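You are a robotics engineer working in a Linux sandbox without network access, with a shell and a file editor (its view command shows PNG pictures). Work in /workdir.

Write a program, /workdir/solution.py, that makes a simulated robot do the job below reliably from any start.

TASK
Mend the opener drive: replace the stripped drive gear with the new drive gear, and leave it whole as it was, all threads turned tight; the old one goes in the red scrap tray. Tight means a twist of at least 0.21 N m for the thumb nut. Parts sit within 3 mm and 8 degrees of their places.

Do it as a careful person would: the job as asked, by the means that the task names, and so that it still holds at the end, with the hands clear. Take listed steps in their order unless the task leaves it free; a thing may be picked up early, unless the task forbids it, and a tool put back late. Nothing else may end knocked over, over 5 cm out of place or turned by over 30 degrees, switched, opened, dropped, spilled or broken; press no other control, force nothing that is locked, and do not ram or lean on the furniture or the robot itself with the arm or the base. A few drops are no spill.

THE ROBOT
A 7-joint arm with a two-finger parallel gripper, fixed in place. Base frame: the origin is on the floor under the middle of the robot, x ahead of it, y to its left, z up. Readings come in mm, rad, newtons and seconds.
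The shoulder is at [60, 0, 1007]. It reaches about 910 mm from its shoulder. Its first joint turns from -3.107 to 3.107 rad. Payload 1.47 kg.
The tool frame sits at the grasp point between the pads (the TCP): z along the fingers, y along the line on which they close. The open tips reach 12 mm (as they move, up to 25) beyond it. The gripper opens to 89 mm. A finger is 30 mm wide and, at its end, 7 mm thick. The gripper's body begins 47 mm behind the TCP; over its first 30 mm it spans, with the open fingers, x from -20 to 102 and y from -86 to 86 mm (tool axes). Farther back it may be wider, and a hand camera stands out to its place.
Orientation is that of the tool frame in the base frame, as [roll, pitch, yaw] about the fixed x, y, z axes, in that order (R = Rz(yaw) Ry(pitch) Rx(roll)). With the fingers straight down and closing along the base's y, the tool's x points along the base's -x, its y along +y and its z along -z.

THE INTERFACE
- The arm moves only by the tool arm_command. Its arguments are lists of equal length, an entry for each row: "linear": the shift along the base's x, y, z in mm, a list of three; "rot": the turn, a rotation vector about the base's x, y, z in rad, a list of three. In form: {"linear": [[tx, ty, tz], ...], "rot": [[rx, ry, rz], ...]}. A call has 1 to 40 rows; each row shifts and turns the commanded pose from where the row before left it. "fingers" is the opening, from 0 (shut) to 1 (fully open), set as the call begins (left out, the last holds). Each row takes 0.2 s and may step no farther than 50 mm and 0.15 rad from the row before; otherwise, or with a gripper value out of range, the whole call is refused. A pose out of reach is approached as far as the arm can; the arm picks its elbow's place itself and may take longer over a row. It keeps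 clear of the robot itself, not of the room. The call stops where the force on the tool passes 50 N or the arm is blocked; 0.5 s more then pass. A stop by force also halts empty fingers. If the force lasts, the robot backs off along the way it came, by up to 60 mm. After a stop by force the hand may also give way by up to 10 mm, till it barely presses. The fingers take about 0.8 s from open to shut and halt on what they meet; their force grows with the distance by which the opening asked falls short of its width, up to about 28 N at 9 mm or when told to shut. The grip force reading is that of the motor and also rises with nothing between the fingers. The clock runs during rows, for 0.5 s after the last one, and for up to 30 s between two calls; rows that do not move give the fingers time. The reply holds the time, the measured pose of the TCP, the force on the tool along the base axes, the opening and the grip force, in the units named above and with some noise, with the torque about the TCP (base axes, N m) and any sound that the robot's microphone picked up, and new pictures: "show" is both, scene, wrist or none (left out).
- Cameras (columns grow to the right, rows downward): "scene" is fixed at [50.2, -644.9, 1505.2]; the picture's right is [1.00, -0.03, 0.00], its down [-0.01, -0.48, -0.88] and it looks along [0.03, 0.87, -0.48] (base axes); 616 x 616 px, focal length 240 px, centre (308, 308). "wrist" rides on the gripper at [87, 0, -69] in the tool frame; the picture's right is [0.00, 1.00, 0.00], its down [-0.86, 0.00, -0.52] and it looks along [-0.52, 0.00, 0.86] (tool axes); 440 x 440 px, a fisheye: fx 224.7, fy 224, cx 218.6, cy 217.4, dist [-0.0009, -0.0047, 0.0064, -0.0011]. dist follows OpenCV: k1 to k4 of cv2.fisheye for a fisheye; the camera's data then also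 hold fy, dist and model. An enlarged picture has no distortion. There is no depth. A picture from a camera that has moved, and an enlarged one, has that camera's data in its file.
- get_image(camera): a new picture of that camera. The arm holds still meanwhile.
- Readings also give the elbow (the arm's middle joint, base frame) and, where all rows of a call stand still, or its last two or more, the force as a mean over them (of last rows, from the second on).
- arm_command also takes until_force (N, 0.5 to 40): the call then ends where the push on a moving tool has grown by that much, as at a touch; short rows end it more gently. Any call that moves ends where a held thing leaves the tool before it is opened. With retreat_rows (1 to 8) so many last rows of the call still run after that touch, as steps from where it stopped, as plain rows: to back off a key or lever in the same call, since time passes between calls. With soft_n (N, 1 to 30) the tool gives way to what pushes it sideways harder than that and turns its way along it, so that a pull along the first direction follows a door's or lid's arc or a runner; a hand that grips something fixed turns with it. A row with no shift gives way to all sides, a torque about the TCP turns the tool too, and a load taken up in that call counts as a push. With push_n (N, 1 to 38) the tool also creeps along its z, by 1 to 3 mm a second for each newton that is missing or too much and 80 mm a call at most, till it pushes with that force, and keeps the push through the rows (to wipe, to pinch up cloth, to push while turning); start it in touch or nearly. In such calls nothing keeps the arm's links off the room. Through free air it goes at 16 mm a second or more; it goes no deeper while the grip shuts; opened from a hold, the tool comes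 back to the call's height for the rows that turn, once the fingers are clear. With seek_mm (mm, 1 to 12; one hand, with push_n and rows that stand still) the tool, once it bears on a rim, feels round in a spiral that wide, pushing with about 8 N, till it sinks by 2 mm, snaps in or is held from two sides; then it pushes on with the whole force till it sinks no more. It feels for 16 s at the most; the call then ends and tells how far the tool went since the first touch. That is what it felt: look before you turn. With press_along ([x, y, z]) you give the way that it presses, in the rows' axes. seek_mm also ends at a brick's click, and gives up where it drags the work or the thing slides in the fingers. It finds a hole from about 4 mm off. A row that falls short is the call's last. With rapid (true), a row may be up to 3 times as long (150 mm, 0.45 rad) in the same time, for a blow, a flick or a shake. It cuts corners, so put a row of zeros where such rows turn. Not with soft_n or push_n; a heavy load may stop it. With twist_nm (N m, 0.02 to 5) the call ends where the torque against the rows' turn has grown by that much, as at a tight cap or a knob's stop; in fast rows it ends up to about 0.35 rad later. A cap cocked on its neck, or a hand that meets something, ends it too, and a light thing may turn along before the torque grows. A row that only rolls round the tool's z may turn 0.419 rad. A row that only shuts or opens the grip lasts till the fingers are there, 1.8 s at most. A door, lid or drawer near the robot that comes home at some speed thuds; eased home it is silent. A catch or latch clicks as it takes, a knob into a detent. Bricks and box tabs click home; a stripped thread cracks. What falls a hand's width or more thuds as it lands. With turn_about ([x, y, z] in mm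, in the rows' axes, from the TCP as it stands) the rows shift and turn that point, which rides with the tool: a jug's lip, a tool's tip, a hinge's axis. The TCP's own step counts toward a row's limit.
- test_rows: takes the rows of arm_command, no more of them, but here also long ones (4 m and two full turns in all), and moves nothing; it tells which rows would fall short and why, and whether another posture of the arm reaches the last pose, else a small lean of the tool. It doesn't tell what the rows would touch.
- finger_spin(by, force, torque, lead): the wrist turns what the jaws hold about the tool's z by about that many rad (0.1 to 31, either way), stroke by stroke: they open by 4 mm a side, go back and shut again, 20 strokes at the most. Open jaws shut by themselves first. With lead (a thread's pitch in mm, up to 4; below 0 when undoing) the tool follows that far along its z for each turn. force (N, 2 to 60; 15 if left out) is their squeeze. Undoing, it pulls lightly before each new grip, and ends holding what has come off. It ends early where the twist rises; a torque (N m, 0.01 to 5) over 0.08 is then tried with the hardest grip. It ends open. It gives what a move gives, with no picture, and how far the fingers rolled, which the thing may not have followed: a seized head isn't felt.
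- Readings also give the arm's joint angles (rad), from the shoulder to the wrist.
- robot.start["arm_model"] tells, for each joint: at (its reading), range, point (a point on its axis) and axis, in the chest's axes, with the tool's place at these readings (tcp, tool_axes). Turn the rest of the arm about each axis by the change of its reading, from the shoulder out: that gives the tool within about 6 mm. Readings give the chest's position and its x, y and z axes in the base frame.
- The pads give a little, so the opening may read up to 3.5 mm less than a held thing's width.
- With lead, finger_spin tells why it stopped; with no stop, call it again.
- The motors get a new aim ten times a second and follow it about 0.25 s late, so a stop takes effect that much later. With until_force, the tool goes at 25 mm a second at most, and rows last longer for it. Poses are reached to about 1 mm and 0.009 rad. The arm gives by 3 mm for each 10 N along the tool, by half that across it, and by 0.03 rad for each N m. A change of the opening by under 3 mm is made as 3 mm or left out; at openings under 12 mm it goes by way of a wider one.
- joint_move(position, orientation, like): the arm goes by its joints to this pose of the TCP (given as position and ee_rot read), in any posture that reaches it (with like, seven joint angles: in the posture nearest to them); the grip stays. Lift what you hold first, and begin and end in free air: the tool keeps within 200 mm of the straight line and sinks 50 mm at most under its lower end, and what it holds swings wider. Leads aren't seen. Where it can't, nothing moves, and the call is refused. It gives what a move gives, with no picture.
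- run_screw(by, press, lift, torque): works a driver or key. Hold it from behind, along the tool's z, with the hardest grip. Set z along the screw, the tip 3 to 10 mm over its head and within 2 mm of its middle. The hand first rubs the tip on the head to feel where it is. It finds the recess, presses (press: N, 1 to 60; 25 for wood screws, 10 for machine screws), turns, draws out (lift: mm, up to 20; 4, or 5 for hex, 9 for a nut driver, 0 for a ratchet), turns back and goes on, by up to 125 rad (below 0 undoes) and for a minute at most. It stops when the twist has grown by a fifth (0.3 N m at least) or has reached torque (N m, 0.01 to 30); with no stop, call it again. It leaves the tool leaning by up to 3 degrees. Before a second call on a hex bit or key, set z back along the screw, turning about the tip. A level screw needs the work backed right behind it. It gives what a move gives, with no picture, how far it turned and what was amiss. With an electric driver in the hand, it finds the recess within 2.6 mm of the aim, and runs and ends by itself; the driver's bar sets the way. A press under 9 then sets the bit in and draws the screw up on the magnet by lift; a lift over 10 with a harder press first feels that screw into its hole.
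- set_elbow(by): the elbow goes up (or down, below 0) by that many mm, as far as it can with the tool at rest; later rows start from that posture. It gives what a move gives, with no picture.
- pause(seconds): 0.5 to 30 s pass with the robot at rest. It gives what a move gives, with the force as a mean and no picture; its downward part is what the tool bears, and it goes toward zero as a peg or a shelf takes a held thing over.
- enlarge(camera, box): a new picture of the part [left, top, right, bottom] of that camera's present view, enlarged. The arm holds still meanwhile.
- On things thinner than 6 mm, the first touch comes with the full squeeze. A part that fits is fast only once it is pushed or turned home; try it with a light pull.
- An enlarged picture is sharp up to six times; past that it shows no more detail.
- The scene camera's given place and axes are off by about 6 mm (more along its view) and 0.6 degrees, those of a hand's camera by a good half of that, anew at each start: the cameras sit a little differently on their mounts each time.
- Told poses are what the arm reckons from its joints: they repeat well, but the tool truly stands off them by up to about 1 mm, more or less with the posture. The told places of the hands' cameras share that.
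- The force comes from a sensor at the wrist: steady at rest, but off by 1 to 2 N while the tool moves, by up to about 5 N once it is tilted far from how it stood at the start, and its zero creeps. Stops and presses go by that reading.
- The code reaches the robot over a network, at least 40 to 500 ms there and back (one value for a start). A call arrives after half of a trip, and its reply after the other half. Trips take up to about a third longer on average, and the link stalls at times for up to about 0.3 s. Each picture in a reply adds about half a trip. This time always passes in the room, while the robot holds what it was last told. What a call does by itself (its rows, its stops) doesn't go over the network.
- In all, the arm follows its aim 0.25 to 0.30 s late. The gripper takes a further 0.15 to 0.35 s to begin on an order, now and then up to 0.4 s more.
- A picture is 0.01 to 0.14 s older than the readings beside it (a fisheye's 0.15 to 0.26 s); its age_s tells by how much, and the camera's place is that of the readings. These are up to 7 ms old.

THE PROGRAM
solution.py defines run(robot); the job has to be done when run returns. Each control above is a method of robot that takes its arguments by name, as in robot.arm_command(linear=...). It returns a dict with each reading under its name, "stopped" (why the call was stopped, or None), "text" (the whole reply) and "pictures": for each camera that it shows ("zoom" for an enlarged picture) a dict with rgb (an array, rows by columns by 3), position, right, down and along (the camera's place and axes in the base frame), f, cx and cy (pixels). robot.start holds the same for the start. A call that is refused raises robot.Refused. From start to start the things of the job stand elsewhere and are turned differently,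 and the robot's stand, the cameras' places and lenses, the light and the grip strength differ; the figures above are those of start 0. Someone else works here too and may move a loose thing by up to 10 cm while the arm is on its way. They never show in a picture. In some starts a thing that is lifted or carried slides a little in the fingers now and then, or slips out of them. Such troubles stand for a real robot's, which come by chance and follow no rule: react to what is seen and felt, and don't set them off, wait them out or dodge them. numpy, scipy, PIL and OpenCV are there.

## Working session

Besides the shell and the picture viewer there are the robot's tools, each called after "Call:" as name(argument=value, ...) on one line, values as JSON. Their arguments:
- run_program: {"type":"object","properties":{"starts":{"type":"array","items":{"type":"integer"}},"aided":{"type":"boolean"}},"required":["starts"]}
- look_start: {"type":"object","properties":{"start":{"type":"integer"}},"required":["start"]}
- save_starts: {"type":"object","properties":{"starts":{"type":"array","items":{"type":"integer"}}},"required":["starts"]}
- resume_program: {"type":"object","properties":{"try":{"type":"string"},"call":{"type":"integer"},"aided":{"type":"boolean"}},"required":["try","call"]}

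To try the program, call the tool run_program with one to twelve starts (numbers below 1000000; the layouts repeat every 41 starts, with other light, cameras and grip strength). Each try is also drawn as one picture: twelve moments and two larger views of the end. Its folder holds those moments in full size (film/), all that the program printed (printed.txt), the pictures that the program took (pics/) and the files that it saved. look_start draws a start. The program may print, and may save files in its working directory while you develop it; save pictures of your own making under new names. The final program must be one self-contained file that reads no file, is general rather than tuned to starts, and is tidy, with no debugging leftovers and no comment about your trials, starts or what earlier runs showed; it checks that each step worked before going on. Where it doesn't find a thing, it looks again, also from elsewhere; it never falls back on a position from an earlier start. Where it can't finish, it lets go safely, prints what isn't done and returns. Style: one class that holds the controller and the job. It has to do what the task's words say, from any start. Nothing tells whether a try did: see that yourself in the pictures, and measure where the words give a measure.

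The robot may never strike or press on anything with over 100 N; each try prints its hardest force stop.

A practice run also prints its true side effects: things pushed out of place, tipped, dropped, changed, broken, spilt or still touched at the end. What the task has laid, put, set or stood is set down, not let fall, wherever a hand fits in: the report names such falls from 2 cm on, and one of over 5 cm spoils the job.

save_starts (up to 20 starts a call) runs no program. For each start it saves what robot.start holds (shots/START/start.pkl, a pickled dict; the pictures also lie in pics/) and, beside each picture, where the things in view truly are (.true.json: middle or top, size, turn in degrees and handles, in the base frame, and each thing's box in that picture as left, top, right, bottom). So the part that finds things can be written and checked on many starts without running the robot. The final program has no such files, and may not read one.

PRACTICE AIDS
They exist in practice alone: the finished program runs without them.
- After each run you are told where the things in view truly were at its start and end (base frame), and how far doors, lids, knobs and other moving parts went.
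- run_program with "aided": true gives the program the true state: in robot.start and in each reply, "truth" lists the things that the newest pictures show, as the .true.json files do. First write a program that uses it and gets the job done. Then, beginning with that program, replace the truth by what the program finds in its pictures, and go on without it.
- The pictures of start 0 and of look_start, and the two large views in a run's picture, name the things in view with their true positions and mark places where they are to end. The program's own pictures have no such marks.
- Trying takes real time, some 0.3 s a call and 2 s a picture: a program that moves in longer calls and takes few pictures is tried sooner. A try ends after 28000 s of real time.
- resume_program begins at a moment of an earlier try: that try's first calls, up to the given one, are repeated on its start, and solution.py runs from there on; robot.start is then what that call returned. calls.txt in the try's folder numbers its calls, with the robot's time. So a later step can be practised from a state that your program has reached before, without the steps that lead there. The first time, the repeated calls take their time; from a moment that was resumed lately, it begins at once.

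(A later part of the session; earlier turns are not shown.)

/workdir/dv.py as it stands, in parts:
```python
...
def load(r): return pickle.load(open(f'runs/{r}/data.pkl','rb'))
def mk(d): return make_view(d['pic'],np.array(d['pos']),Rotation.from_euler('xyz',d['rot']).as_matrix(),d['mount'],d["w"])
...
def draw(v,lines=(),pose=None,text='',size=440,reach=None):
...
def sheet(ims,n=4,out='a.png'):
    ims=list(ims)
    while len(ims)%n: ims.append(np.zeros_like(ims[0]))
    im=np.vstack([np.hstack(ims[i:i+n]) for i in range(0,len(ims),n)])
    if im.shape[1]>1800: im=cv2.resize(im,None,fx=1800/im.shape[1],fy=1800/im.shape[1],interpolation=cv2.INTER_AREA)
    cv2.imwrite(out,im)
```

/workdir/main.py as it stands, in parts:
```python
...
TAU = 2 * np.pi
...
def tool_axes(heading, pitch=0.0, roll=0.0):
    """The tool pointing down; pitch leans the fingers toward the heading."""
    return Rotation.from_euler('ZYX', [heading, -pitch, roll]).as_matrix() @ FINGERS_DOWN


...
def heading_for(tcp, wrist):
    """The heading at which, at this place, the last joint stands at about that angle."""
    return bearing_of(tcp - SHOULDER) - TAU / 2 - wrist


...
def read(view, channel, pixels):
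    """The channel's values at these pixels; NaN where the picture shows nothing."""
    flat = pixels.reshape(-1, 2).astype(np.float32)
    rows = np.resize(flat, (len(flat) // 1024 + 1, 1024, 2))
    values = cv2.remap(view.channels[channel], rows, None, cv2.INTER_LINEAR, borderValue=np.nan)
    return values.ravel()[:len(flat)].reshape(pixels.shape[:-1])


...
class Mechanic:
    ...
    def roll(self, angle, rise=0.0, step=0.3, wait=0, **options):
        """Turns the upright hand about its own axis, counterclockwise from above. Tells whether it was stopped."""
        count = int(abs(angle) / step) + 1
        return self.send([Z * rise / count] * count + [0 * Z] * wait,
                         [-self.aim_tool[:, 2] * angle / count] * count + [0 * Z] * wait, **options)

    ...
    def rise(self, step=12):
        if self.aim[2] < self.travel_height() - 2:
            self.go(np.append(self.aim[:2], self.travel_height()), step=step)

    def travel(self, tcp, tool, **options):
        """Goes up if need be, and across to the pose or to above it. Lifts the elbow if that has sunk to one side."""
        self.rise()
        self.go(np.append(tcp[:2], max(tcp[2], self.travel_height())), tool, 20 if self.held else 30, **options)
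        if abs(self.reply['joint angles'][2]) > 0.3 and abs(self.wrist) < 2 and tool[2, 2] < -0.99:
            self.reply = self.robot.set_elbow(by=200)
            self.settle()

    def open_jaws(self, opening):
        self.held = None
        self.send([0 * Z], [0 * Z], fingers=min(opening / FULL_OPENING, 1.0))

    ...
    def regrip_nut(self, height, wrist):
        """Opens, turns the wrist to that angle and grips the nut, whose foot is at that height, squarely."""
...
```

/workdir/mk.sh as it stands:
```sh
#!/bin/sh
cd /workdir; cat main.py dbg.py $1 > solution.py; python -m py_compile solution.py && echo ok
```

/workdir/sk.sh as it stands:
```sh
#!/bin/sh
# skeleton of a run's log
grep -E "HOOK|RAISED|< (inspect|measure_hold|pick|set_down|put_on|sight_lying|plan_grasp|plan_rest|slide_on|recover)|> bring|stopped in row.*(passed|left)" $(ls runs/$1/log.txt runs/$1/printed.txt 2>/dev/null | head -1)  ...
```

```bash
cd /workdir; ./sk.sh 027_start19 200 | sed -n 1,60p; echo; ./sk.sh 027_start14 200 | sed -n 1,70p; cat dv.py
```

```text
< inspect P([552.83 449.76 740.54] yaw 120.7 tilt 0.0 sc 0.93) ERR [-0.17 -0.24  0.54] yaw -0.3 tilt 0.0 vs 0 
> bring (nut, None)  t48 call 42
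< pick True  
< measure_hold True ERR [ 0.95 -0.64  0.45] yaw 0.4 tilt 0.6 vs 1 hold P([-1.13 -0.14 28.35] yaw -45.0 tilt 179.4 sc -1.00) pitch 0.010 
< plan_rest (0.01, 0.00)  
HOOK drop nut [-35.74 -65.07 164.62]
< set_down RAISED InterruptedError()
< inspect P([362.93 488.01 740.32] yaw -6.2 tilt 0.0 sc 0.89) ERR [ 0.93 -0.99  0.32] yaw -0.2 tilt 0.0 vs 0 
< recover None  
HOOK landed nut est [-28.98 -98.     5.94] tilt 0 true [-30.33 -97.96   5.62] 0
> bring (limit, None)  t225 call 156
< pick True  
< measure_hold True ERR [ 0.77 -1.28  0.79] yaw 0.3 tilt 0.3 vs 0 hold P([-0.62 -0.54 27.71] yaw 179.7 tilt 179.8 sc -1.00) pitch 0.003 
< plan_rest (0.00, 0.00)  
HOOK drop limit [  0.74  -9.18 163.32]
< set_down RAISED InterruptedError()
< inspect None TRUE [386.0, 493.0, 755.0] tilt 34 
< sight_lying False  
< inspect None TRUE [386.0, 493.0, 755.0] tilt 34 
< inspect P([385.85 488.2  757.26] yaw 0.9 tilt 29.5 sc 0.73) ERR [ 3.71 -3.99  9.22] yaw 0.4 tilt 29.5 vs 34 
< recover None  
HOOK landed limit est [-10.72 -78.38  23.84] tilt 30 true [-16.17 -78.18  14.62] 34
< plan_grasp (0.40, 0.12, 0.00)  
< inspect None TRUE [386.0, 493.0, 755.0] tilt 34 
< pick False  
< inspect None TRUE [386.0, 493.0, 755.0] tilt 34 
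< sight_lying False  
< inspect None TRUE [386.0, 493.0, 755.0] tilt 34 
< inspect P([381.54 491.62 747.99] yaw 1.4 tilt 28.4 sc 0.64) ERR [-0.75 -0.51  0.03] yaw 0.9 tilt 28.4 vs 34 
< plan_grasp (0.23, 0.12, 0.00)  
< inspect P([381.38 492.45 749.44] yaw -46.8 tilt 34.6 sc 0.79) ERR [-0.14  0.24  1.03] yaw -2.3 tilt 34.6 vs 34 
< pick False  
< inspect None TRUE [386.0, 493.0, 755.0] tilt 34 
< sight_lying False  
< inspect None TRUE [386.0, 493.0, 755.0] tilt 34 
< sight_lying False  
< inspect None TRUE [386.0, 493.0, 755.0] tilt 34 
< inspect P([381.27 492.24 748.97] yaw 2.9 tilt 32.7 sc 0.66) ERR [-0.44 -0.15  0.7 ] yaw 2.4 tilt 32.7 vs 34 
< plan_grasp (0.14, 0.24, 0.00)  
< inspect P([381.75 492.35 749.36] yaw -46.3 tilt 34.2 sc 0.81) ERR [0.18 0.15 0.97] yaw -1.8 tilt 34.2 vs 34 
< pick False  
< inspect None TRUE [386.0, 493.0, 755.0] tilt 34 
< sight_lying False  
< inspect None TRUE [386.0, 493.0, 755.0] tilt 34 
< inspect P([381.49 492.65 748.14] yaw 0.6 tilt 29.1 sc 0.62) ERR [-0.65  0.15  0.13] yaw 0.1 tilt 29.1 vs 34 
< plan_grasp (0.13, 0.24, 0.00)  
< inspect P([382.02 491.34 749.17] yaw -48.3 tilt 33.3 sc 0.65) ERR [ 0.28 -0.6   0.85] yaw -3.8 tilt 33.3 vs 34 
< pick False  
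< inspect None TRUE [386.0, 493.0, 755.0] tilt 34 
< sight_lying False  
< inspect None TRUE [386.0, 493.0, 755.0] tilt 34 
< inspect P([381.39 491.99 748.08] yaw 1.2 tilt 28.8 sc 0.64) ERR [-0.82 -0.28  0.09] yaw 0.7 tilt 28.8 vs 34 
< plan_grasp (-2.75, -0.35, 0.00)  
< inspect P([381.81 492.01 747.51] yaw -44.2 tilt 26.6 sc 0.63) ERR [-0.67 -0.37 -0.34] yaw 0.3 tilt 26.6 vs 34 
< pick False  
< inspect None TRUE [386.0, 493.0, 755.0] tilt 34 
< sight_lying False  
< inspect None TRUE [386.0, 493.0, 755.0] tilt 34 
< inspect P([381.41 492.48 747.99] yaw 0.7 tilt 28.5 sc 0.60) ERR [-0.81 -0.01  0.02] yaw 0.2 tilt 28.5 vs 34 
< plan_grasp (0.13, 0.24, 0.00)  

< inspect P([565.79 422.89 740.59] yaw 155.0 tilt 0.0 sc 1.02) ERR [ 0.8  -0.11  0.59] yaw -0.0 tilt 0.0 vs 0 
> bring (nut, None)  t59 call 50
< pick True  
< measure_hold True ERR [1.26 0.11 1.2 ] yaw 0.0 tilt 0.5 vs 0 hold P([-0.08  0.18 27.3 ] yaw -54.2 tilt 179.6 sc -1.00) pitch -0.005 
< plan_rest (-0.00, 0.00)  
< set_down True  
> bring (limit, None)  t250 call 165
< pick True  
< measure_hold True ERR [ 0.49 -0.29  0.29] yaw 0.2 tilt 0.1 vs 0 hold P([-0.88  0.12 27.61] yaw 179.9 tilt 179.9 sc -1.00) pitch -0.001 
< plan_rest (-0.00, 0.00)  
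< set_down True  
> bring (bracket, None)  t277 call 182
< pick True  
< measure_hold True ERR [ 0.45 -0.25  1.13] yaw 0.3 tilt 0.4 vs 0 hold P([-1.09  0.31 25.77] yaw 179.8 tilt 179.6 sc -1.00) pitch -0.005 
< plan_rest (-0.01, 0.00)  
< set_down True  
> bring (bush, None)  t305 call 198
< pick True  
< measure_hold True ERR [ 0.42 -0.35  1.37] yaw 0.2 tilt 0.2 vs 0 hold P([-0.69  0.37 29.43] yaw 179.9 tilt 179.7 sc -1.00) pitch -0.004 
< plan_rest (-0.00, 0.00)  
< set_down True  
> bring (old, scrap)  t336 call 217
< pick True  
< measure_hold True ERR [ 0.71 -0.26  1.05] yaw -0.3 tilt 0.2 vs 0 hold P([ 0.13  0.1  49.45] yaw -179.6 tilt 179.9 sc -1.00) pitch -0.001 
< plan_rest (-0.00, 0.00)  
HOOK drop old [-105.49    7.6   185.66]
< set_down RAISED InterruptedError()
< scrap RAISED InterruptedError()
< inspect None TRUE [288.0, 535.0, 758.0] tilt 180 
< inspect P([287.01 535.87 754.08] yaw 42.7 tilt 5.4 sc 0.70) ERR [ 0.25 -0.27 14.  ] yaw 73.7 tilt 5.4 vs 180 
< recover None  
HOOK landed old est [-114.94  -67.98   31.46] tilt 5 true [-115.31  -67.95   17.46] 180
< plan_grasp (-0.78, 0.00, 0.00)  
< inspect None TRUE [288.0, 535.0, 758.0] tilt 180 
< pick False  
< inspect None TRUE [288.0, 535.0, 758.0] tilt 180 
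< inspect P([286.46 535.23 753.35] yaw 9.2 tilt 5.3 sc 0.70) ERR [ 0.04 -0.31 13.27] yaw 40.2 tilt 5.3 vs 180 
< plan_grasp (-0.78, 0.00, 0.00)  
< inspect None TRUE [288.0, 535.0, 758.0] tilt 180 
< pick False  
< inspect None TRUE [288.0, 535.0, 758.0] tilt 180 
< inspect P([286.83 536.19 754.18] yaw 65.1 tilt 5.5 sc 0.64) ERR [ 0.   -0.07 14.1 ] yaw -83.9 tilt 5.5 vs 180 
< plan_grasp (-0.78, 0.00, 0.00)  
< inspect None TRUE [288.0, 535.0, 758.0] tilt 180 
< pick False  
< inspect None TRUE [288.0, 535.0, 758.0] tilt 180 
< inspect P([286.64 535.62 753.03] yaw 42.8 tilt 5.6 sc 0.66) ERR [ 0.2  -0.2  12.94] yaw 73.8 tilt 5.6 vs 180 
< plan_grasp (-0.78, 0.00, 0.00)  
< inspect None TRUE [288.0, 535.0, 758.0] tilt 180 
< pick False  
< inspect None TRUE [288.0, 535.0, 758.0] tilt 180 
< inspect P([286.99 535.85 753.59] yaw 87.5 tilt 5.5 sc 0.69) ERR [ 0.27 -0.29 13.5 ] yaw -61.5 tilt 5.5 vs 180 
< plan_grasp (-0.78, 0.00, 0.00)  
< inspect None TRUE [288.0, 535.0, 758.0] tilt 180 
< pick False  
< inspect None TRUE [288.0, 535.0, 758.0] tilt 180 
< inspect P([287.05 535.69 753.36] yaw 9.0 tilt 5.1 sc 0.68) ERR [ 0.24 -0.38 13.29] yaw 40.0 tilt 5.1 vs 180 
< plan_grasp (-0.78, 0.00, 0.00)  
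< inspect None TRUE [288.0, 535.0, 758.0] tilt 180 
< pick False  
< inspect None TRUE [288.0, 535.0, 758.0] tilt 180 
< inspect P([286.45 535.6  752.98] yaw 76.6 tilt 5.4 sc 0.68) ERR [-0.06 -0.19 12.9 ] yaw -72.4 tilt 5.4 vs 180 
< plan_grasp (-0.78, 0.00, 0.00)  
< inspect None TRUE [288.0, 535.0, 758.0] tilt 180 
< pick False  
< inspect None TRUE [288.0, 535.0, 758.0] tilt 180 
< inspect P([287.09 536.06 754.39] yaw 121.4 tilt 5.4 sc 0.69) ERR [ 0.28 -0.16 14.31] yaw -27.6 tilt 5.4 vs 180 
< plan_grasp (-0.78, 0.00, 0.00)  
< inspect None TRUE [288.0, 535.0, 758.0] tilt 180 
< pick False  
import pickle,time,re,sys
from main import *
import main
np.set_printoptions(precision=2,suppress=True,linewidth=200)
NAMES={'nut':'thumb nut','limit':'limit gear','bracket':'shaft bracket','bush':'bronze bushing','old':'stripped drive gear','new':'new drive gear','tray':'red scrap tray'}
def load(r): return pickle.load(open(f'runs/{r}/data.pkl','rb'))
def mk(d): return make_view(d['pic'],np.array(d['pos']),Rotation.from_euler('xyz',d['rot']).as_matrix(),d['mount'],d["w"])
def truepose(d,name):
    t=d['truth'][NAMES[name]]
    return Record(foot=np.array(t['centre'])-Z*SHAPES[name].height/2,axes=turned(Z*np.radians(t['yaw'])),tilt=t['tilt'])
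def mech(d):
    m=Mechanic.__new__(Mechanic); m.reply={'position':d['pos'],'ee_rot':d['rot'],'grip_width':d['w']}
    m.mount,m.origin,m.bearing,m.held,m.hold,m.places,m.mounted=d['mount'],d['origin'],d['bearing'],d['held'],d['hold'],dict(d['places']),set(d['mounted'])
    m.look=lambda *a,**k: mk(d); m.travel=lambda *a,**k: None; m.taken=[]
    return m
def draw(v,lines=(),pose=None,text='',size=440,reach=None):
    im=v.lens['rgb'][:,:,::-1].copy(); m=np.isnan(v.channels['light']); im[m]=im[m]*0.6+np.array([0,60,0])
    k=size/im.shape[0]; im=cv2.resize(im,(size,size))
    def dot(q,c):
        q=(q+0.5)*k-0.5
        if abs(q).max()<5000: cv2.circle(im,(int(q[0]*16),int(q[1]*16)),16,c,-1,cv2.LINE_AA,4)
    for l in lines:
        for q in project(v,placed_outline(v,l,*pose)[0]): dot(q,(0,0,255))
        if reach:
            e=find_edges(v,l,*pose,reach); r=misfits([e],*pose)
            for q,x in zip(e.pixels,r): dot(q,(0,255,0) if abs(x)<0.3 else (0,255,255))
    cv2.putText(im,text,(4,14),0,0.45,(0,255,255),1); return im
def sheet(ims,n=4,out='a.png'):
    ims=list(ims)
    while len(ims)%n: ims.append(np.zeros_like(ims[0]))
    im=np.vstack([np.hstack(ims[i:i+n]) for i in range(0,len(ims),n)])
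    if im.shape[1]>1800: im=cv2.resize(im,None,fx=1800/im.shape[1],fy=1800/im.shape[1],interpolation=cv2.INTER_AREA)
    cv2.imwrite(out,im)
```

```bash
cd /workdir; grep -n "plan_grasp (0.23" runs/027_start19/log.txt; awk '/plan_grasp \(0.23/{f=1} f{print; n++} n>32{exit}' runs/027_start19/log.txt | cut -c1-230
cat > x1.py <<'E'
from dv import *
D=load('027_start19')
ims=[]
for d in D:
    if 'inspect' in d['stack'] and 'limit' not in d['mounted']:
        ims.append(draw(mk(d),text=d['tag']))
print(len(ims))
D=load('027_start14')
jms=[]
for d in D:
    if 'inspect' in d['stack'] and 'old' not in d['mounted']:
        jms.append(draw(mk(d),text=d['tag']))
sheet(ims[1:9]+jms[1:5])
E
python x1.py
```

```text
348:      < plan_grasp (0.23, 0.12, 0.00)  cpu 0.0
      < plan_grasp (0.23, 0.12, 0.00)  cpu 0.0
      . 208 t300 [ -90.88   69.82 -102.12] [-0.05  0.01  4.15] ((fingers, 0.49)) -> [392.1, 494.0, 903.8] F [0.1, 0.0, 0.2] T 0.01 w 43.7 q7 -2.15 q3 0.482   
      . 209 t300 [-1.3  0.   0. ] [-0.  0.  0.] ((fingers, 0.49)) -> [390.4, 494.0, 903.5] F [0.0, -0.1, 0.5] T 0.0 w 43.7 q7 -2.147 q3 0.483   
      . 210 t302 [  0.     0.   -82.57] [-0.  0.  0.] () -> [390.1, 494.2, 820.9] F [-0.2, 0.0, 0.6] T 0.0 w 43.7 q7 -2.075 q3 0.436   
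      > inspect (limit, P([381.54 491.62 747.99] yaw -45.6 tilt 28.4 sc 0.64))  t302 call 210
        * view 41
        ~ fit P([382.62 492.8  747.49] yaw -46.8 tilt 34.6 sc 0.81)
      < inspect P([381.38 492.45 749.44] yaw -46.8 tilt 34.6 sc 0.79) ERR [-0.14  0.24  1.03] yaw -2.3 tilt 34.6 vs 34 cpu 0.2
    < approach (0.18, 0.12, 0.00)  cpu 0.2
    . 213 t306 [  1.63   0.66 -48.68] [-0.   -0.   -0.05] ((until_force, 8)) -> [391.1, 497.6, 797.1] F [-0.3, -1.1, 1.9] T -0.01 w 43.7 q7 -2.019 q3 0.414  stopped in row 8: the force on the tool changed by as much as was asked; 
  < pick False  cpu 0.2
  > locate (limit) {'fallen': True} t306 call 213
    . 214 t309 [  0.     0.   106.34] [ 0. -0.  0.] () -> [391.6, 497.7, 903.0] F [-0.1, 0.1, 0.2] T 0.0 w 43.7 q7 -2.108 q3 0.497   
    . 215 t310 [-0.01 -3.14  0.  ] [-0.01  0.    0.02] () -> [391.2, 495.1, 903.0] F [-0.2, 0.2, 0.4] T 0.0 w 43.7 q7 -2.128 q3 0.499   
    . 216 t312 [-9.61 -2.05  0.  ] [ 0.03  0.11 -1.01] ((fingers, 0.49)) -> [381.4, 492.3, 902.7] F [-0.1, -0.1, 0.5] T 0.0 w 43.7 q7 -1.236 q3 0.372   
    . elbow [381.1, 492.6, 902.6] [0.689, 0.476, 0.372, 1.625, -0.194, 1.077, -1.237]
    > sight (limit, [381.38 492.45 749.44], 110, (0, 30, 65, 100))  t313 call 217
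      * view 42
      ~ search limit gear (P([391.38 492.45 740.38] yaw 0.0 tilt 0.0 sc 0.77), P([377.38 506.45 740.38] yaw 0.0 tilt 0.0 sc 0.46), P([299.38 420.45 740.38] yaw 0.0 tilt 0.0 sc 0.43), P([375.38 480.45 740.38] yaw 0.0 tilt 0.0 sc 0.
      ~ search limit gear (P([382.66 498.92 770.38] yaw 0.0 tilt 0.0 sc 0.73), P([370.66 510.92 770.38] yaw 0.0 tilt 0.0 sc 0.52), P([368.66 490.92 770.38] yaw 0.0 tilt 0.0 sc 0.42), P([472.66 468.92 770.38] yaw 0.0 tilt 0.0 sc 0.
      ~ search limit gear (P([372.66 506.92 805.38] yaw 0.0 tilt 0.0 sc 0.54), P([362.66 520.92 805.38] yaw 0.0 tilt 0.0 sc 0.31), P([402.66 550.92 805.38] yaw 0.0 tilt 0.0 sc 0.23), P([442.66 482.92 805.38] yaw 0.0 tilt 0.0 sc 0.
      ~ search limit gear (P([362.66 516.92 840.38] yaw 0.0 tilt 0.0 sc 0.37), P([376.66 548.92 840.38] yaw 0.0 tilt 0.0 sc 0.35), P([374.66 504.92 840.38] yaw 0.0 tilt 0.0 sc 0.15), P([406.66 492.92 840.38] yaw 0.0 tilt 0.0 sc 0.
      > inspect (limit, P([391.38 492.45 740.38] yaw 0.0 tilt 0.0 sc 0.77))  t314 call 219
        * view 43
        ~ fit P([379.95 496.74 757.08] yaw 3.2 tilt 18.3 sc 0.52)
      < inspect None TRUE [386.0, 493.0, 755.0] tilt 34 cpu 0.2
      > inspect (limit, P([382.66 498.92 770.38] yaw 0.0 tilt 0.0 sc 0.73))  t314 call 220
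        * view 44
        ~ fit P([380.39 499.89 773.13] yaw -3.6 tilt 10.2 sc 0.48)
      < inspect None TRUE [386.0, 493.0, 755.0] tilt 34 cpu 0.2
      > inspect (limit, P([372.66 506.92 805.38] yaw 0.0 tilt 0.0 sc 0.54))  t314 call 221
        * view 45
        ~ fit P([374.03 499.95 790.8 ] yaw -9.0 tilt 22.1 sc 0.44)
109
```

View /workdir/a.png

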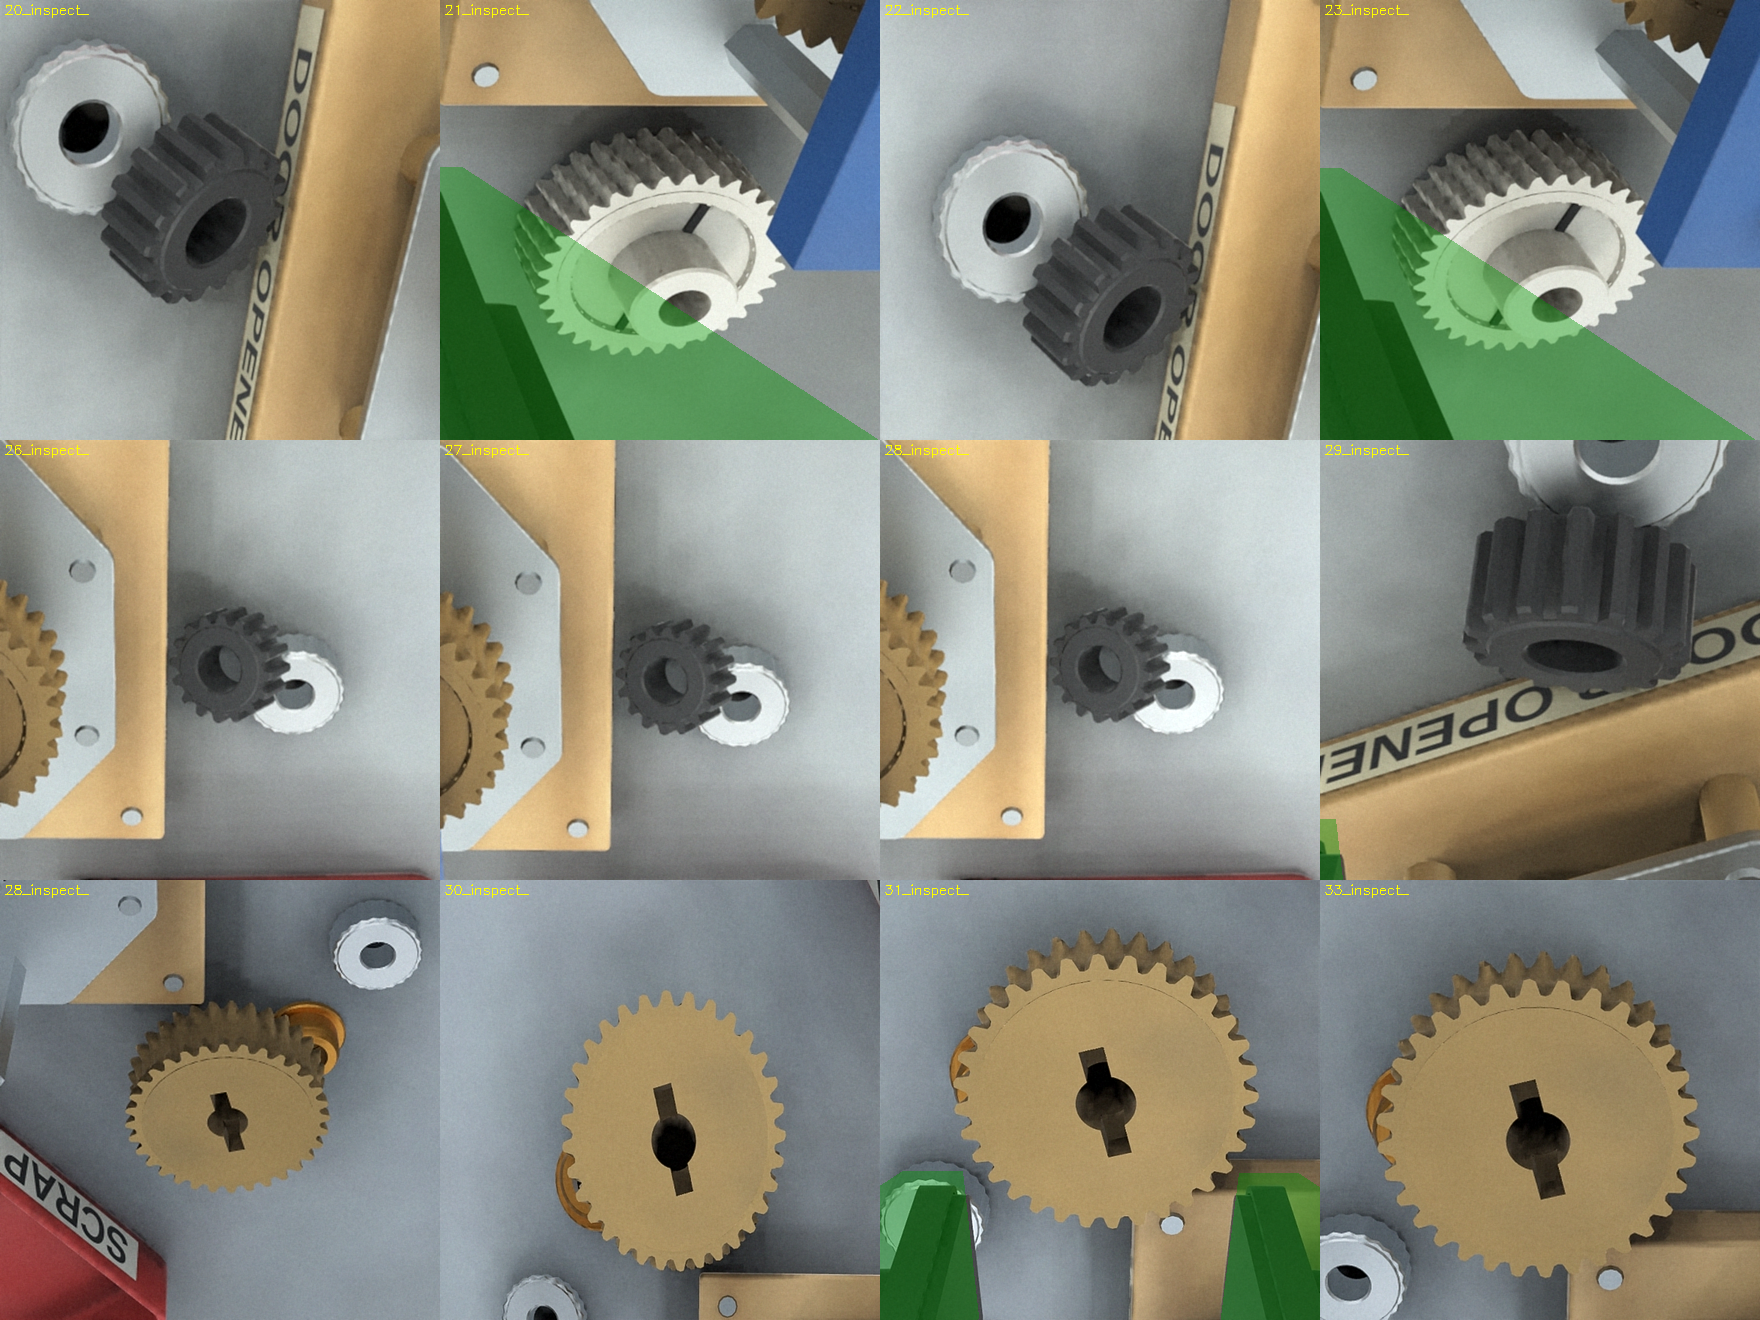

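```bash
cd /workdir; ls runs/028_start27; grep -l "truly" -r runs/028_start27 | head; tail -5 runs/028_start27/calls.txt | cut -c1-200; for r in runs/028*; do echo $r $(grep -A12 "> tighten" $r/log.txt | grep -o " T [-0-9.]*" | tr '\n' ' '); done
```

```text
calls.txt
data.pkl
film
film.png
log.txt
pics
printed.txt
solution.py
459 750.4 s arm_command
460 751.6 s pause
461 751.8 s enlarge
462 753.9 s arm_command
463 754.8 s arm_command
runs/028_start26 T 0.15 T 0.22 T 0.33 T -0.01 T -0.01 T -0.01 T 0.0 T 0.0
runs/028_start27 T 0.21 T 0.27 T 0.23 T 0.25 T 0.29 T 0.2 T 0.29 T 0.2 T 0.21 T 0.19 T 0.2 T 0.21
runs/028_start28 T 0.02 T 0.03 T 0.01 T 0.03 T 0.12 T 0.08 T 0.14 T 0.24 T 0.28 T -0.01 T -0.02
runs/028_start29 T 0.15 T 0.25 T 0.25 T 0.29 T 0.34 T 0.0 T 0.0 T -0.01 T -0.01
runs/028_start30 T 0.0 T 0.02 T 0.06 T 0.11 T 0.13 T 0.07 T 0.19 T 0.26 T 0.16 T 0.34 T 0.0
runs/028_start55 T 0.23 T 0.2 T 0.22 T 0.14 T 0.19 T 0.12 T 0.12 T 0.08 T 0.06 T 0.12 T -0.02 T 0.02
runs/028_start56 T 0.05 T 0.04 T 0.06 T 0.11 T 0.12 T 0.08 T 0.11 T 0.26 T 0.25 T 0.21 T 0.28 T 0.4
runs/028_start59 T 0.18 T 0.24 T 0.28 T 0.27 T 0.33 T 0.0 T 0.01 T 0.0 T 0.0
```

```bash
cd /workdir; grep -n -B14 -A3 "left the tool" runs/028_start56/log.txt | cut -c1-200; grep -n -B3 -A22 "pick False" runs/028_start56/log.txt | cut -c1-200 | head -60; grep -n -B22 "pick False" runs/028_start56/log.txt | cut -c1-220
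```

```text
267-    . 192 t315 [123.98 -21.5    0.  ] [-0.01 -0.   -0.  ] ((fingers, 0.38)) -> [650.4, -39.0, 902.2] F [-0.6, -0.3, -0.5] T 0.0 w 33.7 q7 -1.571 q3 0.216   
268-    . 193 t318 [ -0.12   0.   -51.17] [-0. -0. -0.] ((until_force, 8)) -> [649.9, -39.3, 850.8] F [-0.2, -0.4, -0.4] T 0.0 w 33.7 q7 -1.56 q3 0.208   
269-    . 194 t320 [0. 0. 0.] [0. 0. 0.] ((fingers, 0.00)) -> [649.8, -39.3, 850.8] F [-0.4, -0.6, -0.3] T 0.0 w 21.8 q7 -1.56 q3 0.208   
270-    . 195 t323 [ 0.    0.   53.03] [-0.  0. -0.] () -> [649.9, -39.0, 904.2] F [-0.2, -0.3, -1.0] T -0.01 w 21.8 q7 -1.571 q3 0.218   
271-  < pick True  cpu 0.0
272-  > measure_hold ()  t323 call 195
273-    * view 21
274-    ~ fit P([650.53 -39.74 875.26] yaw -89.9 tilt 0.2 sc 0.81)
275-  < measure_hold True ERR [ 0.52  0.28 -0.74] yaw 0.1 tilt 0.2 vs 0 hold P([-0.5   0.65 29.14] yaw -179.9 tilt 179.7 sc -1.00) pitch -0.005 cpu 0.2
276-  > set_down ()  t324 call 197
277-    > plan_spot (False)  t324 call 197
278-      > plan_rest ()  t324 call 197
279-      < plan_rest (-0.01, 0.00)  cpu 0.0
280-    < plan_spot ([ 651.91 -214.5   739.46], -1.57, -0.01)  cpu 0.2
281:    . 198 t328 [   1.58 -174.64    0.35] [0.01 0.   0.  ] () -> [652.5, -211.7, 904.2] F [-0.2, -0.2, -0.1] T 0.0 w 0.0 q7 -1.866 q3 0.152  stopped in row 9: the held thing left the tool; the comm
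282-  < set_down RAISED InterruptedError()
283-  > recover (bush)  t328 call 198
284-    . 199 t329 [0. 0. 0.] [0. 0. 0.] ((fingers, 0.38)) -> [652.0, -211.8, 904.0] F [-0.2, -0.1, -0.2] T 0.0 w 34.0 q7 -1.864 q3 0.152   
397-    . 241 t397 [  0.1    0.11 -49.92] [0. 0. 0.] ((until_force, 8)) -> [538.8, -145.0, 788.4] F [0.0, -0.2, -0.5] T 0.0 w 40.0 q7 -1.831 q3 0.098   
398-    . 242 t398 [0. 0. 0.] [0. 0. 0.] ((fingers, 0.00)) -> [538.8, -145.0, 788.7] F [-0.1, -0.2, -0.5] T 0.0 w 0.0 q7 -1.831 q3 0.099   
399-    . 243 t400 [0. 0. 0.] [0. 0. 0.] ((fingers, 0.45)) -> [538.9, -145.0, 788.7] F [0.0, -0.2, -0.5] T 0.0 w 40.0 q7 -1.831 q3 0.099   
400:  < pick False  cpu 0.5
401-  > locate (new) {'fallen': True} t400 call 243
402-    . 244 t403 [  0.     0.   113.93] [-0. -0. -0.] () -> [539.4, -144.5, 902.8] F [0.1, -0.2, -0.7] T -0.01 w 40.0 q7 -1.854 q3 0.112   
403-    . 245 t404 [-0.  0.  0.] [-0. -0. -0.] ((fingers, 0.45)) -> [539.4, -144.6, 902.5] F [0.2, -0.1, -0.6] T 0.0 w 40.0 q7 -1.852 q3 0.112   
404-    > sight (new, [ 539.17 -144.89  739.75], 110, (0, 30, 65, 100))  t404 call 245
405-      * view 33
406-      ~ search new drive gear (P([ 511.67 -197.39  739.46] yaw 0.0 tilt 0.0 sc 1.00), P([474.17 -59.89 739.46] yaw 0.0 tilt 0.0 sc 0.39), P([ 536.67 -162.39  739.46] yaw 0.0 tilt 0.0 sc 0.31), P([
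407-      ~ search new drive gear (P([572.18 -92.   769.46] yaw 0.0 tilt 0.0 sc 0.24), P([ 614.68 -112.    769.46] yaw 0.0 tilt 0.0 sc 0.07))
408-      ~ search new drive gear (P([579.68 -69.5  804.46] yaw 0.0 tilt 0.0 sc 0.17), P([ 592.18 -102.    804.46] yaw 0.0 tilt 0.0 sc 0.10))
409-      ~ search new drive gear (P([569.68 -92.   839.46] yaw 0.0 tilt 0.0 sc 0.26))
410-      > inspect (new, P([ 511.67 -197.39  739.46] yaw 0.0 tilt 0.0 sc 1.00))  t405 call 247
411-        * view 34
412-        ~ fit P([ 511.22 -197.52  740.38] yaw -2.1 tilt 0.2 sc 0.99)
413-      < inspect P([ 511.14 -198.01  739.77] yaw 9.1 tilt 0.0 sc 1.04) ERR [ 0.14 -0.01 -0.23] yaw 0.1 tilt 0.0 vs 0 cpu 0.2
414-    < sight True ERR [ 0.14 -0.01 -0.23] yaw 0.1 tilt 0.0 vs 0 cpu 0.2
415-  < locate None  cpu 0.2
416-  > pick (new)  t405 call 248
417-    > approach (new)  t405 call 248
418-      > plan_grasp (new)  t405 call 248
419-      < plan_grasp (4.12, 0.00, 0.00)  cpu 0.3
420-      . 249 t409 [-28.03 -53.13   0.  ] [ 0.    0.   -0.59] ((fingers, 0.45)) -> [510.9, -197.9, 902.6] F [0.1, -0.2, -0.9] T -0.01 w 40.0 q7 -1.393 q3 0.017   
421-      . 250 t410 [  0.     0.   -63.91] [-0.  0.  0.] () -> [510.7, -197.7, 838.3] F [0.0, -0.4, -0.6] T 0.0 w 40.0 q7 -1.393 q3 0.016   
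422-      > inspect (new, P([ 511.14 -198.01  739.77] yaw 9.1 tilt 0.0 sc 1.04))  t410 call 250
378-      ~ search new drive gear (P([569.68 -92.   839.46] yaw 0.0 tilt 0.0 sc 0.23))
379-      > inspect (new, P([ 538.79 -145.21  739.46] yaw 0.0 tilt 0.0 sc 1.00))  t387 call 234
380-        * view 31
381-        ~ fit P([ 539.06 -144.76  740.02] yaw -3.6 tilt 0.2 sc 0.99)
382-      < inspect P([ 539.07 -145.    739.67] yaw 7.6 tilt 0.0 sc 1.04) ERR [ 0.07 -0.   -0.33] yaw -0.4 tilt 0.0 vs 0 cpu 0.2
383-    < sight True ERR [ 0.07 -0.   -0.33] yaw -0.4 tilt 0.0 vs 0 cpu 0.2
384-  < locate None  cpu 0.2
385-  > pick (new)  t387 call 235
386-    > approach (new)  t387 call 235
387-      > plan_grasp (new)  t387 call 235
388-      < plan_grasp (-1.57, 0.00, 0.00)  cpu 0.3
389-      . 236 t389 [0.29 0.2  0.  ] [0. 0. 0.] ((fingers, 0.45)) -> [539.5, -144.9, 902.6] F [-0.3, -0.2, -0.8] T -0.01 w 40.0 q7 -1.852 q3 0.112   
390-      . 237 t391 [  0.     0.   -64.01] [-0. -0. -0.] () -> [539.5, -144.7, 837.1] F [-0.2, -0.3, -0.7] T 0.0 w 40.0 q7 -1.841 q3 0.106   
391-      . 238 t392 [0.   0.   0.75] [-0. -0. -0.] () -> [539.3, -144.4, 838.7] F [-0.4, -0.5, -0.5] T 0.0 w 40.0 q7 -1.841 q3 0.106   
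392-      > inspect (new, P([ 539.07 -145.    739.67] yaw 7.6 tilt 0.0 sc 1.04))  t392 call 238
393-        * view 32
394-        ~ fit P([ 539.14 -144.62  740.04] yaw 7.6 tilt 0.3 sc 0.99)
395-      < inspect P([ 539.17 -144.89  739.75] yaw 7.6 tilt 0.0 sc 1.04) ERR [ 0.17  0.11 -0.25] yaw -0.4 tilt 0.0 vs 0 cpu 0.2
396-    < approach (-1.57, 0.00, 0.00)  cpu 0.5
397-    . 241 t397 [  0.1    0.11 -49.92] [0. 0. 0.] ((until_force, 8)) -> [538.8, -145.0, 788.4] F [0.0, -0.2, -0.5] T 0.0 w 40.0 q7 -1.831 q3 0.098   
398-    . 242 t398 [0. 0. 0.] [0. 0. 0.] ((fingers, 0.00)) -> [538.8, -145.0, 788.7] F [-0.1, -0.2, -0.5] T 0.0 w 0.0 q7 -1.831 q3 0.099   
399-    . 243 t400 [0. 0. 0.] [0. 0. 0.] ((fingers, 0.45)) -> [538.9, -145.0, 788.7] F [0.0, -0.2, -0.5] T 0.0 w 40.0 q7 -1.831 q3 0.099   
400:  < pick False  cpu 0.5
```

```bash
cd /workdir; for s in 55 27; do echo == $s; awk '/> tighten/{f=1} f{print} /< screw_on/{exit}' runs/028_start$s/log.txt | sed 's/  */ /g' | cut -c1-170; done
```

```text
== 55
 > tighten (-0.01) t784 call 448
 . 449 t786 [0. 0. 0.] [ 0. 0. -0.03] () -> [417.1, 502.1, 880.6] F [-2.9, 0.3, 1.1] T 0.23 w 29.6 q7 1.539 q3 -0.592 
 . 450 t787 [0. 0. 0.] [ 0. 0. -0.03] () -> [417.4, 501.8, 880.5] F [0.1, 2.0, -0.1] T 0.2 w 30.0 q7 1.567 q3 -0.595 
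 . 451 t788 [0. 0. 0.] [ 0. 0. -0.03] () -> [417.4, 501.8, 880.5] F [1.0, 1.3, -0.1] T 0.22 w 30.0 q7 1.6 q3 -0.604 
 . 452 t790 [0. 0. 0.] [ 0. 0. -0.03] () -> [417.3, 501.9, 880.5] F [-0.1, 0.4, 0.0] T 0.14 w 30.0 q7 1.63 q3 -0.607 
 . 453 t792 [0. 0. 0.] [ 0. 0. -0.03] () -> [417.4, 501.8, 880.5] F [0.6, 0.7, -0.1] T 0.19 w 30.0 q7 1.658 q3 -0.613 
 . 454 t793 [0. 0. 0.] [ 0. 0. -0.03] () -> [417.3, 501.9, 880.4] F [0.0, 0.6, -0.1] T 0.12 w 30.0 q7 1.682 q3 -0.616 
 . 455 t794 [0. 0. 0.] [ 0. 0. -0.03] () -> [417.3, 501.8, 880.4] F [-0.4, -0.8, 0.1] T 0.12 w 30.0 q7 1.714 q3 -0.621 
 . 456 t796 [0. 0. 0.] [ 0. 0. -0.03] () -> [417.2, 502.0, 880.4] F [-0.4, 0.3, -0.1] T 0.08 w 29.6 q7 1.74 q3 -0.625 
 . 457 t797 [0. 0. 0.] [ 0. 0. -0.03] () -> [417.2, 501.9, 880.4] F [-0.1, -0.5, -0.3] T 0.06 w 29.6 q7 1.773 q3 -0.63 
 . 458 t799 [0. 0. 0.] [ 0. 0. -0.03] () -> [417.1, 502.1, 880.3] F [-1.1, 1.4, -0.2] T 0.12 w 29.6 q7 1.798 q3 -0.634 
 . 459 t800 [0. 0. 0.] [ 0. 0. -0.03] () -> [417.4, 501.7, 880.3] F [-0.1, 1.3, -0.2] T -0.02 w 29.6 q7 1.827 q3 -0.639 
 . 460 t802 [0. 0. 0.] [ 0. 0. -0.03] () -> [417.6, 501.3, 880.0] F [0.7, 0.3, -0.3] T 0.02 w 29.2 q7 1.852 q3 -0.642 
 . 461 t803 [0. 0. 0.] [ 0. 0. -0.03] () -> [417.4, 501.5, 880.0] F [0.2, 0.7, -0.1] T 0.14 w 29.2 q7 1.881 q3 -0.648 
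 . 462 t804 [0. 0. 0.] [ 0. 0. -0.03] () -> [417.4, 501.5, 880.0] F [-0.1, 0.3, 0.0] T 0.23 w 28.9 q7 1.909 q3 -0.651 
 . 463 t806 [0. 0. 0.] [ 0. 0. -0.03] () -> [417.3, 501.6, 880.0] F [0.0, 0.3, 0.1] T 0.26 w 29.2 q7 1.934 q3 -0.656 
 . 464 t808 [0. 0. 0.] [ 0. 0. -0.03] () -> [417.3, 501.8, 880.0] F [-0.2, 0.3, 0.3] T 0.28 w 29.2 q7 1.96 q3 -0.66 
 . 465 t809 [0. 0. 0.] [ 0. 0. -0.03] () -> [417.2, 501.8, 880.0] F [0.6, 0.8, -0.1] T 0.27 w 29.2 q7 1.991 q3 -0.665 
 . 466 t810 [0. 0. 0.] [ 0. 0. -0.03] () -> [417.3, 501.9, 880.0] F [0.5, 0.9, -0.3] T 0.25 w 29.6 q7 2.016 q3 -0.668 
 . 467 t812 [0. 0. 0.] [ 0. 0. -0.03] () -> [417.4, 501.6, 880.0] F [-1.0, 1.5, -0.1] T 0.25 w 29.6 q7 2.042 q3 -0.672 
 . 468 t813 [0. 0. 0.] [ 0. 0. -0.03] () -> [417.5, 501.4, 880.0] F [-1.1, -0.2, -0.1] T 0.23 w 29.6 q7 2.073 q3 -0.677 
 < tighten True cpu 0.0
 . 469 t815 [0. 0. 0.] [0. 0. 0.] ((fingers, 0.47)) -> [417.5, 501.4, 880.0] F [0.0, 0.2, -0.2] T 0.0 w 42.0 q7 2.082 q3 -0.679 
 . 470 t816 [ 0. 0. 22.33] [ 0. 0. -0.] () -> [418.0, 501.7, 903.4] F [-0.2, 0.1, -0.4] T -0.01 w 42.0 q7 2.096 q3 -0.688 
 . 471 t817 [-0.5 0. 0. ] [-0. -0. -0.] () -> [417.8, 501.7, 903.0] F [-0.3, 0.0, -0.2] T -0.01 w 42.0 q7 2.096 q3 -0.688 
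 < screw_on True cpu 0.2
== 27
 > tighten (0.00) t712 call 436
 . 437 t714 [0. 0. 0.] [ 0. -0. -0.03] () -> [382.0, 537.1, 880.7] F [0.3, 0.2, -0.2] T 0.21 w 28.8 q7 1.571 q3 -0.51 
 . 438 t715 [0. 0. 0.] [ 0. -0. -0.03] () -> [381.9, 537.2, 880.7] F [-0.6, -0.5, -0.1] T 0.27 w 29.2 q7 1.599 q3 -0.513 
 . 439 t716 [0. 0. 0.] [ 0. -0. -0.03] () -> [381.7, 537.3, 880.6] F [0.3, 0.6, -0.5] T 0.23 w 29.2 q7 1.627 q3 -0.518 
 . 440 t718 [0. 0. 0.] [ 0. -0. -0.03] () -> [381.8, 537.3, 880.6] F [0.2, 0.1, -0.4] T 0.25 w 29.2 q7 1.653 q3 -0.522 
 . 441 t719 [0. 0. 0.] [ 0. -0. -0.03] () -> [381.6, 537.5, 880.6] F [-1.1, -0.9, -0.4] T 0.29 w 29.6 q7 1.681 q3 -0.525 
 . 442 t720 [0. 0. 0.] [ 0. -0. -0.03] () -> [381.6, 537.5, 880.6] F [0.5, 0.5, -0.4] T 0.2 w 29.6 q7 1.709 q3 -0.531 
 . 443 t722 [0. 0. 0.] [ 0. -0. -0.03] () -> [381.7, 537.8, 880.6] F [-1.6, -1.3, 0.8] T 0.29 w 29.6 q7 1.737 q3 -0.534 
 . 444 t723 [0. 0. 0.] [ 0. -0. -0.03] () -> [381.9, 537.5, 880.6] F [-0.3, 2.0, -0.5] T 0.2 w 29.6 q7 1.763 q3 -0.539 
 . 445 t724 [0. 0. 0.] [ 0. -0. -0.03] () -> [382.1, 537.3, 880.6] F [-0.7, 0.2, -0.4] T 0.21 w 30.0 q7 1.798 q3 -0.545 
 . 446 t726 [0. 0. 0.] [ 0. -0. -0.03] () -> [382.2, 536.9, 880.5] F [0.6, -0.3, -0.2] T 0.19 w 30.0 q7 1.826 q3 -0.55 
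 . 447 t727 [0. 0. 0.] [ 0. -0. -0.03] () -> [382.0, 537.1, 880.5] F [-0.3, 0.0, -0.1] T 0.2 w 30.0 q7 1.848 q3 -0.553 
 . 448 t728 [0. 0. 0.] [ 0. -0. -0.03] () -> [382.2, 536.8, 880.5] F [-1.3, -2.4, 0.8] T 0.21 w 30.0 q7 1.878 q3 -0.559 
 . 449 t730 [0. 0. 0.] [ 0. -0. -0.03] () -> [382.0, 537.2, 880.5] F [-0.4, -0.6, -0.4] T 0.16 w 30.0 q7 1.909 q3 -0.564 
 . 450 t731 [0. 0. 0.] [ 0. -0. -0.03] () -> [381.9, 537.3, 880.4] F [-1.4, -1.3, 0.4] T 0.18 w 30.0 q7 1.939 q3 -0.567 
 . 451 t733 [0. 0. 0.] [ 0. -0. -0.03] () -> [381.9, 537.2, 880.5] F [1.1, 1.2, -0.5] T 0.08 w 29.6 q7 1.967 q3 -0.572 
 . 452 t735 [0. 0. 0.] [ 0. -0. -0.03] () -> [381.9, 537.3, 880.6] F [0.3, -0.1, -1.2] T 0.05 w 29.6 q7 1.997 q3 -0.578 
 . 453 t737 [0. 0. 0.] [ 0. -0. -0.03] () -> [381.9, 537.3, 880.8] F [-0.5, -1.2, -1.0] T 0.14 w 29.6 q7 2.023 q3 -0.581 
 . 454 t738 [0. 0. 0.] [ 0. -0. -0.03] () -> [381.9, 537.4, 880.9] F [-0.7, -1.0, -1.2] T 0.01 w 29.6 q7 2.053 q3 -0.586 
 . 455 t739 [0. 0. 0.] [ 0. -0. -0.03] () -> [381.8, 537.7, 881.1] F [-0.8, -1.0, -0.8] T 0.02 w 29.2 q7 2.082 q3 -0.59 
 . 456 t741 [0. 0. 0.] [ 0. -0. -0.03] () -> [381.7, 537.7, 881.2] F [-1.1, -1.6, -1.0] T 0.11 w 29.2 q7 2.107 q3 -0.595 
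 < tighten True cpu 0.0
 . 457 t743 [0. 0. 0.] [0. 0. 0.] ((fingers, 0.47)) -> [381.7, 537.7, 881.0] F [-0.6, -0.8, -0.3] T 0.0 w 42.4 q7 2.115 q3 -0.595 
 . 458 t744 [ 0. 0. 22.62] [-0. -0. 0.] () -> [381.6, 537.4, 904.1] F [-0.6, -0.8, -0.6] T 0.0 w 42.4 q7 2.126 q3 -0.602 
 < screw_on True cpu 0.2
```

```bash
cd /workdir; cat > x2.py <<'E'
import glob,os,re
for r in sorted(glob.glob('runs/0*')):
    f=r+'/log.txt' if os.path.exists(r+'/log.txt') else r+'/printed.txt'
    if not os.path.exists(f): continue
    t=open(f).read()
    for m in re.finditer(r'> tighten \((\S+)\)(.*?)< tighten (\w+)',t,re.S):
        z=float(m.group(1)); v=[float(x)-z for x in re.findall(r' T (\S+)',m.group(2))]
        s=sorted(v)[::-1]
        if v: print(r[5:],m.group(3),len(v),' '.join('%.2f'%x for x in s[:3]),end=' | ')
E
python x2.py
```

```text
019_start0 True 13 0.30 0.24 0.22 | 019_start3 True 5 0.42 0.30 0.28 | 020_start12 True 14 0.31 0.26 0.22 | 020_start17 True 14 0.32 0.30 0.24 | 020_start23 False 14 0.25 0.24 0.24 | 020_start23 True 13 0.38 0.30 0.24 | 020_start5 True 9 0.31 0.26 0.26 | 021_start1 True 13 0.34 0.20 0.19 | 021_start2 True 8 0.35 0.29 0.18 | 021_start20 True 16 0.35 0.28 0.27 | 021_start21 True 4 0.36 0.28 0.17 | 021_start6 True 20 0.36 0.30 0.25 | 022_start10 True 14 0.31 0.28 0.27 | 022_start13 True 20 0.28 0.26 0.26 | 022_start4 True 4 0.31 0.25 0.23 | 022_start7 True 4 0.32 0.27 0.20 | 022_start8 True 3 0.31 0.30 0.22 | 022_start9 True 5 0.31 0.28 0.22 | 025_start42 True 13 0.31 0.24 0.15 | 025_start56 True 10 0.36 0.19 0.18 | 025_start57 True 9 0.32 0.21 0.16 | 025_start59 True 12 0.35 0.28 0.27 | 025_start60 True 1 0.32 | 026_start55 True 5 0.37 0.30 0.27 | 026_start63 True 17 0.35 0.26 0.22 | 026_start67 True 4 0.33 0.30 0.28 | 027_start16 True 12 0.31 0.27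 0.20 | 027_start24 True 5 0.34 0.29 0.25 | 028_start26 True 3 0.34 0.23 0.16 | 028_start27 True 20 0.29 0.29 0.27 | 028_start28 True 9 0.30 0.26 0.16 | 028_start29 True 5 0.33 0.28 0.24 | 028_start30 True 10 0.35 0.27 0.20 | 028_start55 True 20 0.29 0.28 0.27 | 028_start56 True 12 0.40 0.28 0.26 | 028_start59 True 5 0.32 0.27 0.26 | 
```

```bash
cd /workdir; cat > h_check.py <<'E'

def HOOK(m):
    def mend():
        r = m.robot.get_image(camera='wrist')
        t = [x for x in r['truth'] if x['name'] == 'thumb nut'][0]
        m.origin = np.array([t['centre'][0], t['centre'][1], 740.0]); m.bearing = -TAU / 8
        print('yaw', t['yaw'])
        m.travel(m.origin, tool_axes(heading_for(m.origin, 1.0)), fingers=1.0)
        idle = m.regrip_nut(112.5, 1.0)
        tw = []
        for k in range(30):
            m.roll(0.012, wait=2)
            r = m.robot.get_image(camera='wrist')
            t = [x for x in r['truth'] if x['name'] == 'thumb nut']
            tw.append((round(m.reply['torque'][2] - idle['torque'][2], 2), t and t[0]['yaw']))
        print(tw)
        m.open_jaws(45); m.rise()
    m.mend = mend
E
./mk.sh h_check.py
```

```text
ok
```

Call:
resume_program(try="028_start55", call=476, aided=true)

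```text
start 55: the program ran to its end; ended at 905 s after 72 calls; force stops 0; side effects: none; picture: runs/029_start55/film.png
truly, at the start (base frame, mm): new drive gear middle [565.0, 423.0, 758.0], turned -25.0 degrees; shaft bracket middle [417.0, 502.0, 830.0], turned -45.0 degrees; limit gear middle [417.0, 502.0, 844.0], turned -45.0 degrees; thumb nut middle [417.0, 502.0, 858.0], turned -45.0 degrees; stripped drive gear middle [417.0, 502.0, 804.0], turned -45.0 degrees; scrap top [292.0, 685.0, 744.0], turned -6.0 degrees; seed fence middle [6.0, 749.0, 763.0], turned -45.0 degrees; seed fence middle [36.0, 779.0, 763.0], turned -45.0 degrees
truly, at the end (base frame, mm): new drive gear middle [417.0, 503.0, 804.0], turned 136.0 degrees; shaft bracket middle [417.0, 502.0, 830.0], turned -44.0 degrees; limit gear middle [417.0, 503.0, 844.0], turned -42.0 degrees; thumb nut middle [417.0, 502.0, 858.0], turned -157.0 degrees; stripped drive gear middle [303.0, 676.0, 762.0], turned -45.0 degrees; scrap top [292.0, 685.0, 744.0], turned -6.0 degrees; red scrap tray middle [292.0, 685.0, 755.0], turned -6.0 degrees; leaflet middle [645.0, 731.0, 873.0], turned -57.0 degrees
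yaw -176.0
[(-0.19, -176.0), (-0.19, -176.0), (-0.29, -175.0), (-0.11, -175.0), (-0.33, -174.0), (-0.17, -174.0), (-0.32, -173.0), (-0.23, -172.0), (-0.34, -172.0), (-0.14, -171.0), (-0.25, -171.0), (-0.01, -170.0), (-0.17, -169.0), (-0.08, -168.0), (-0.12, -167.0), (-0.06, -167.0), (-0.05, -166.0), (-0.06, -165.0), (-0.06, -164.0), (-0.03, -164.0), (-0.05, -163.0), (-0.04, -163.0), (-0.03, -161.0), (-0.03, -161.0), (-0.03, -161.0), (-0.04, -160.0), (-0.03, -159.0), (-0.03, -159.0), (-0.03, -158.0), (-0.02, -157.0)]
END t 905.3 calls 72 views 0
```

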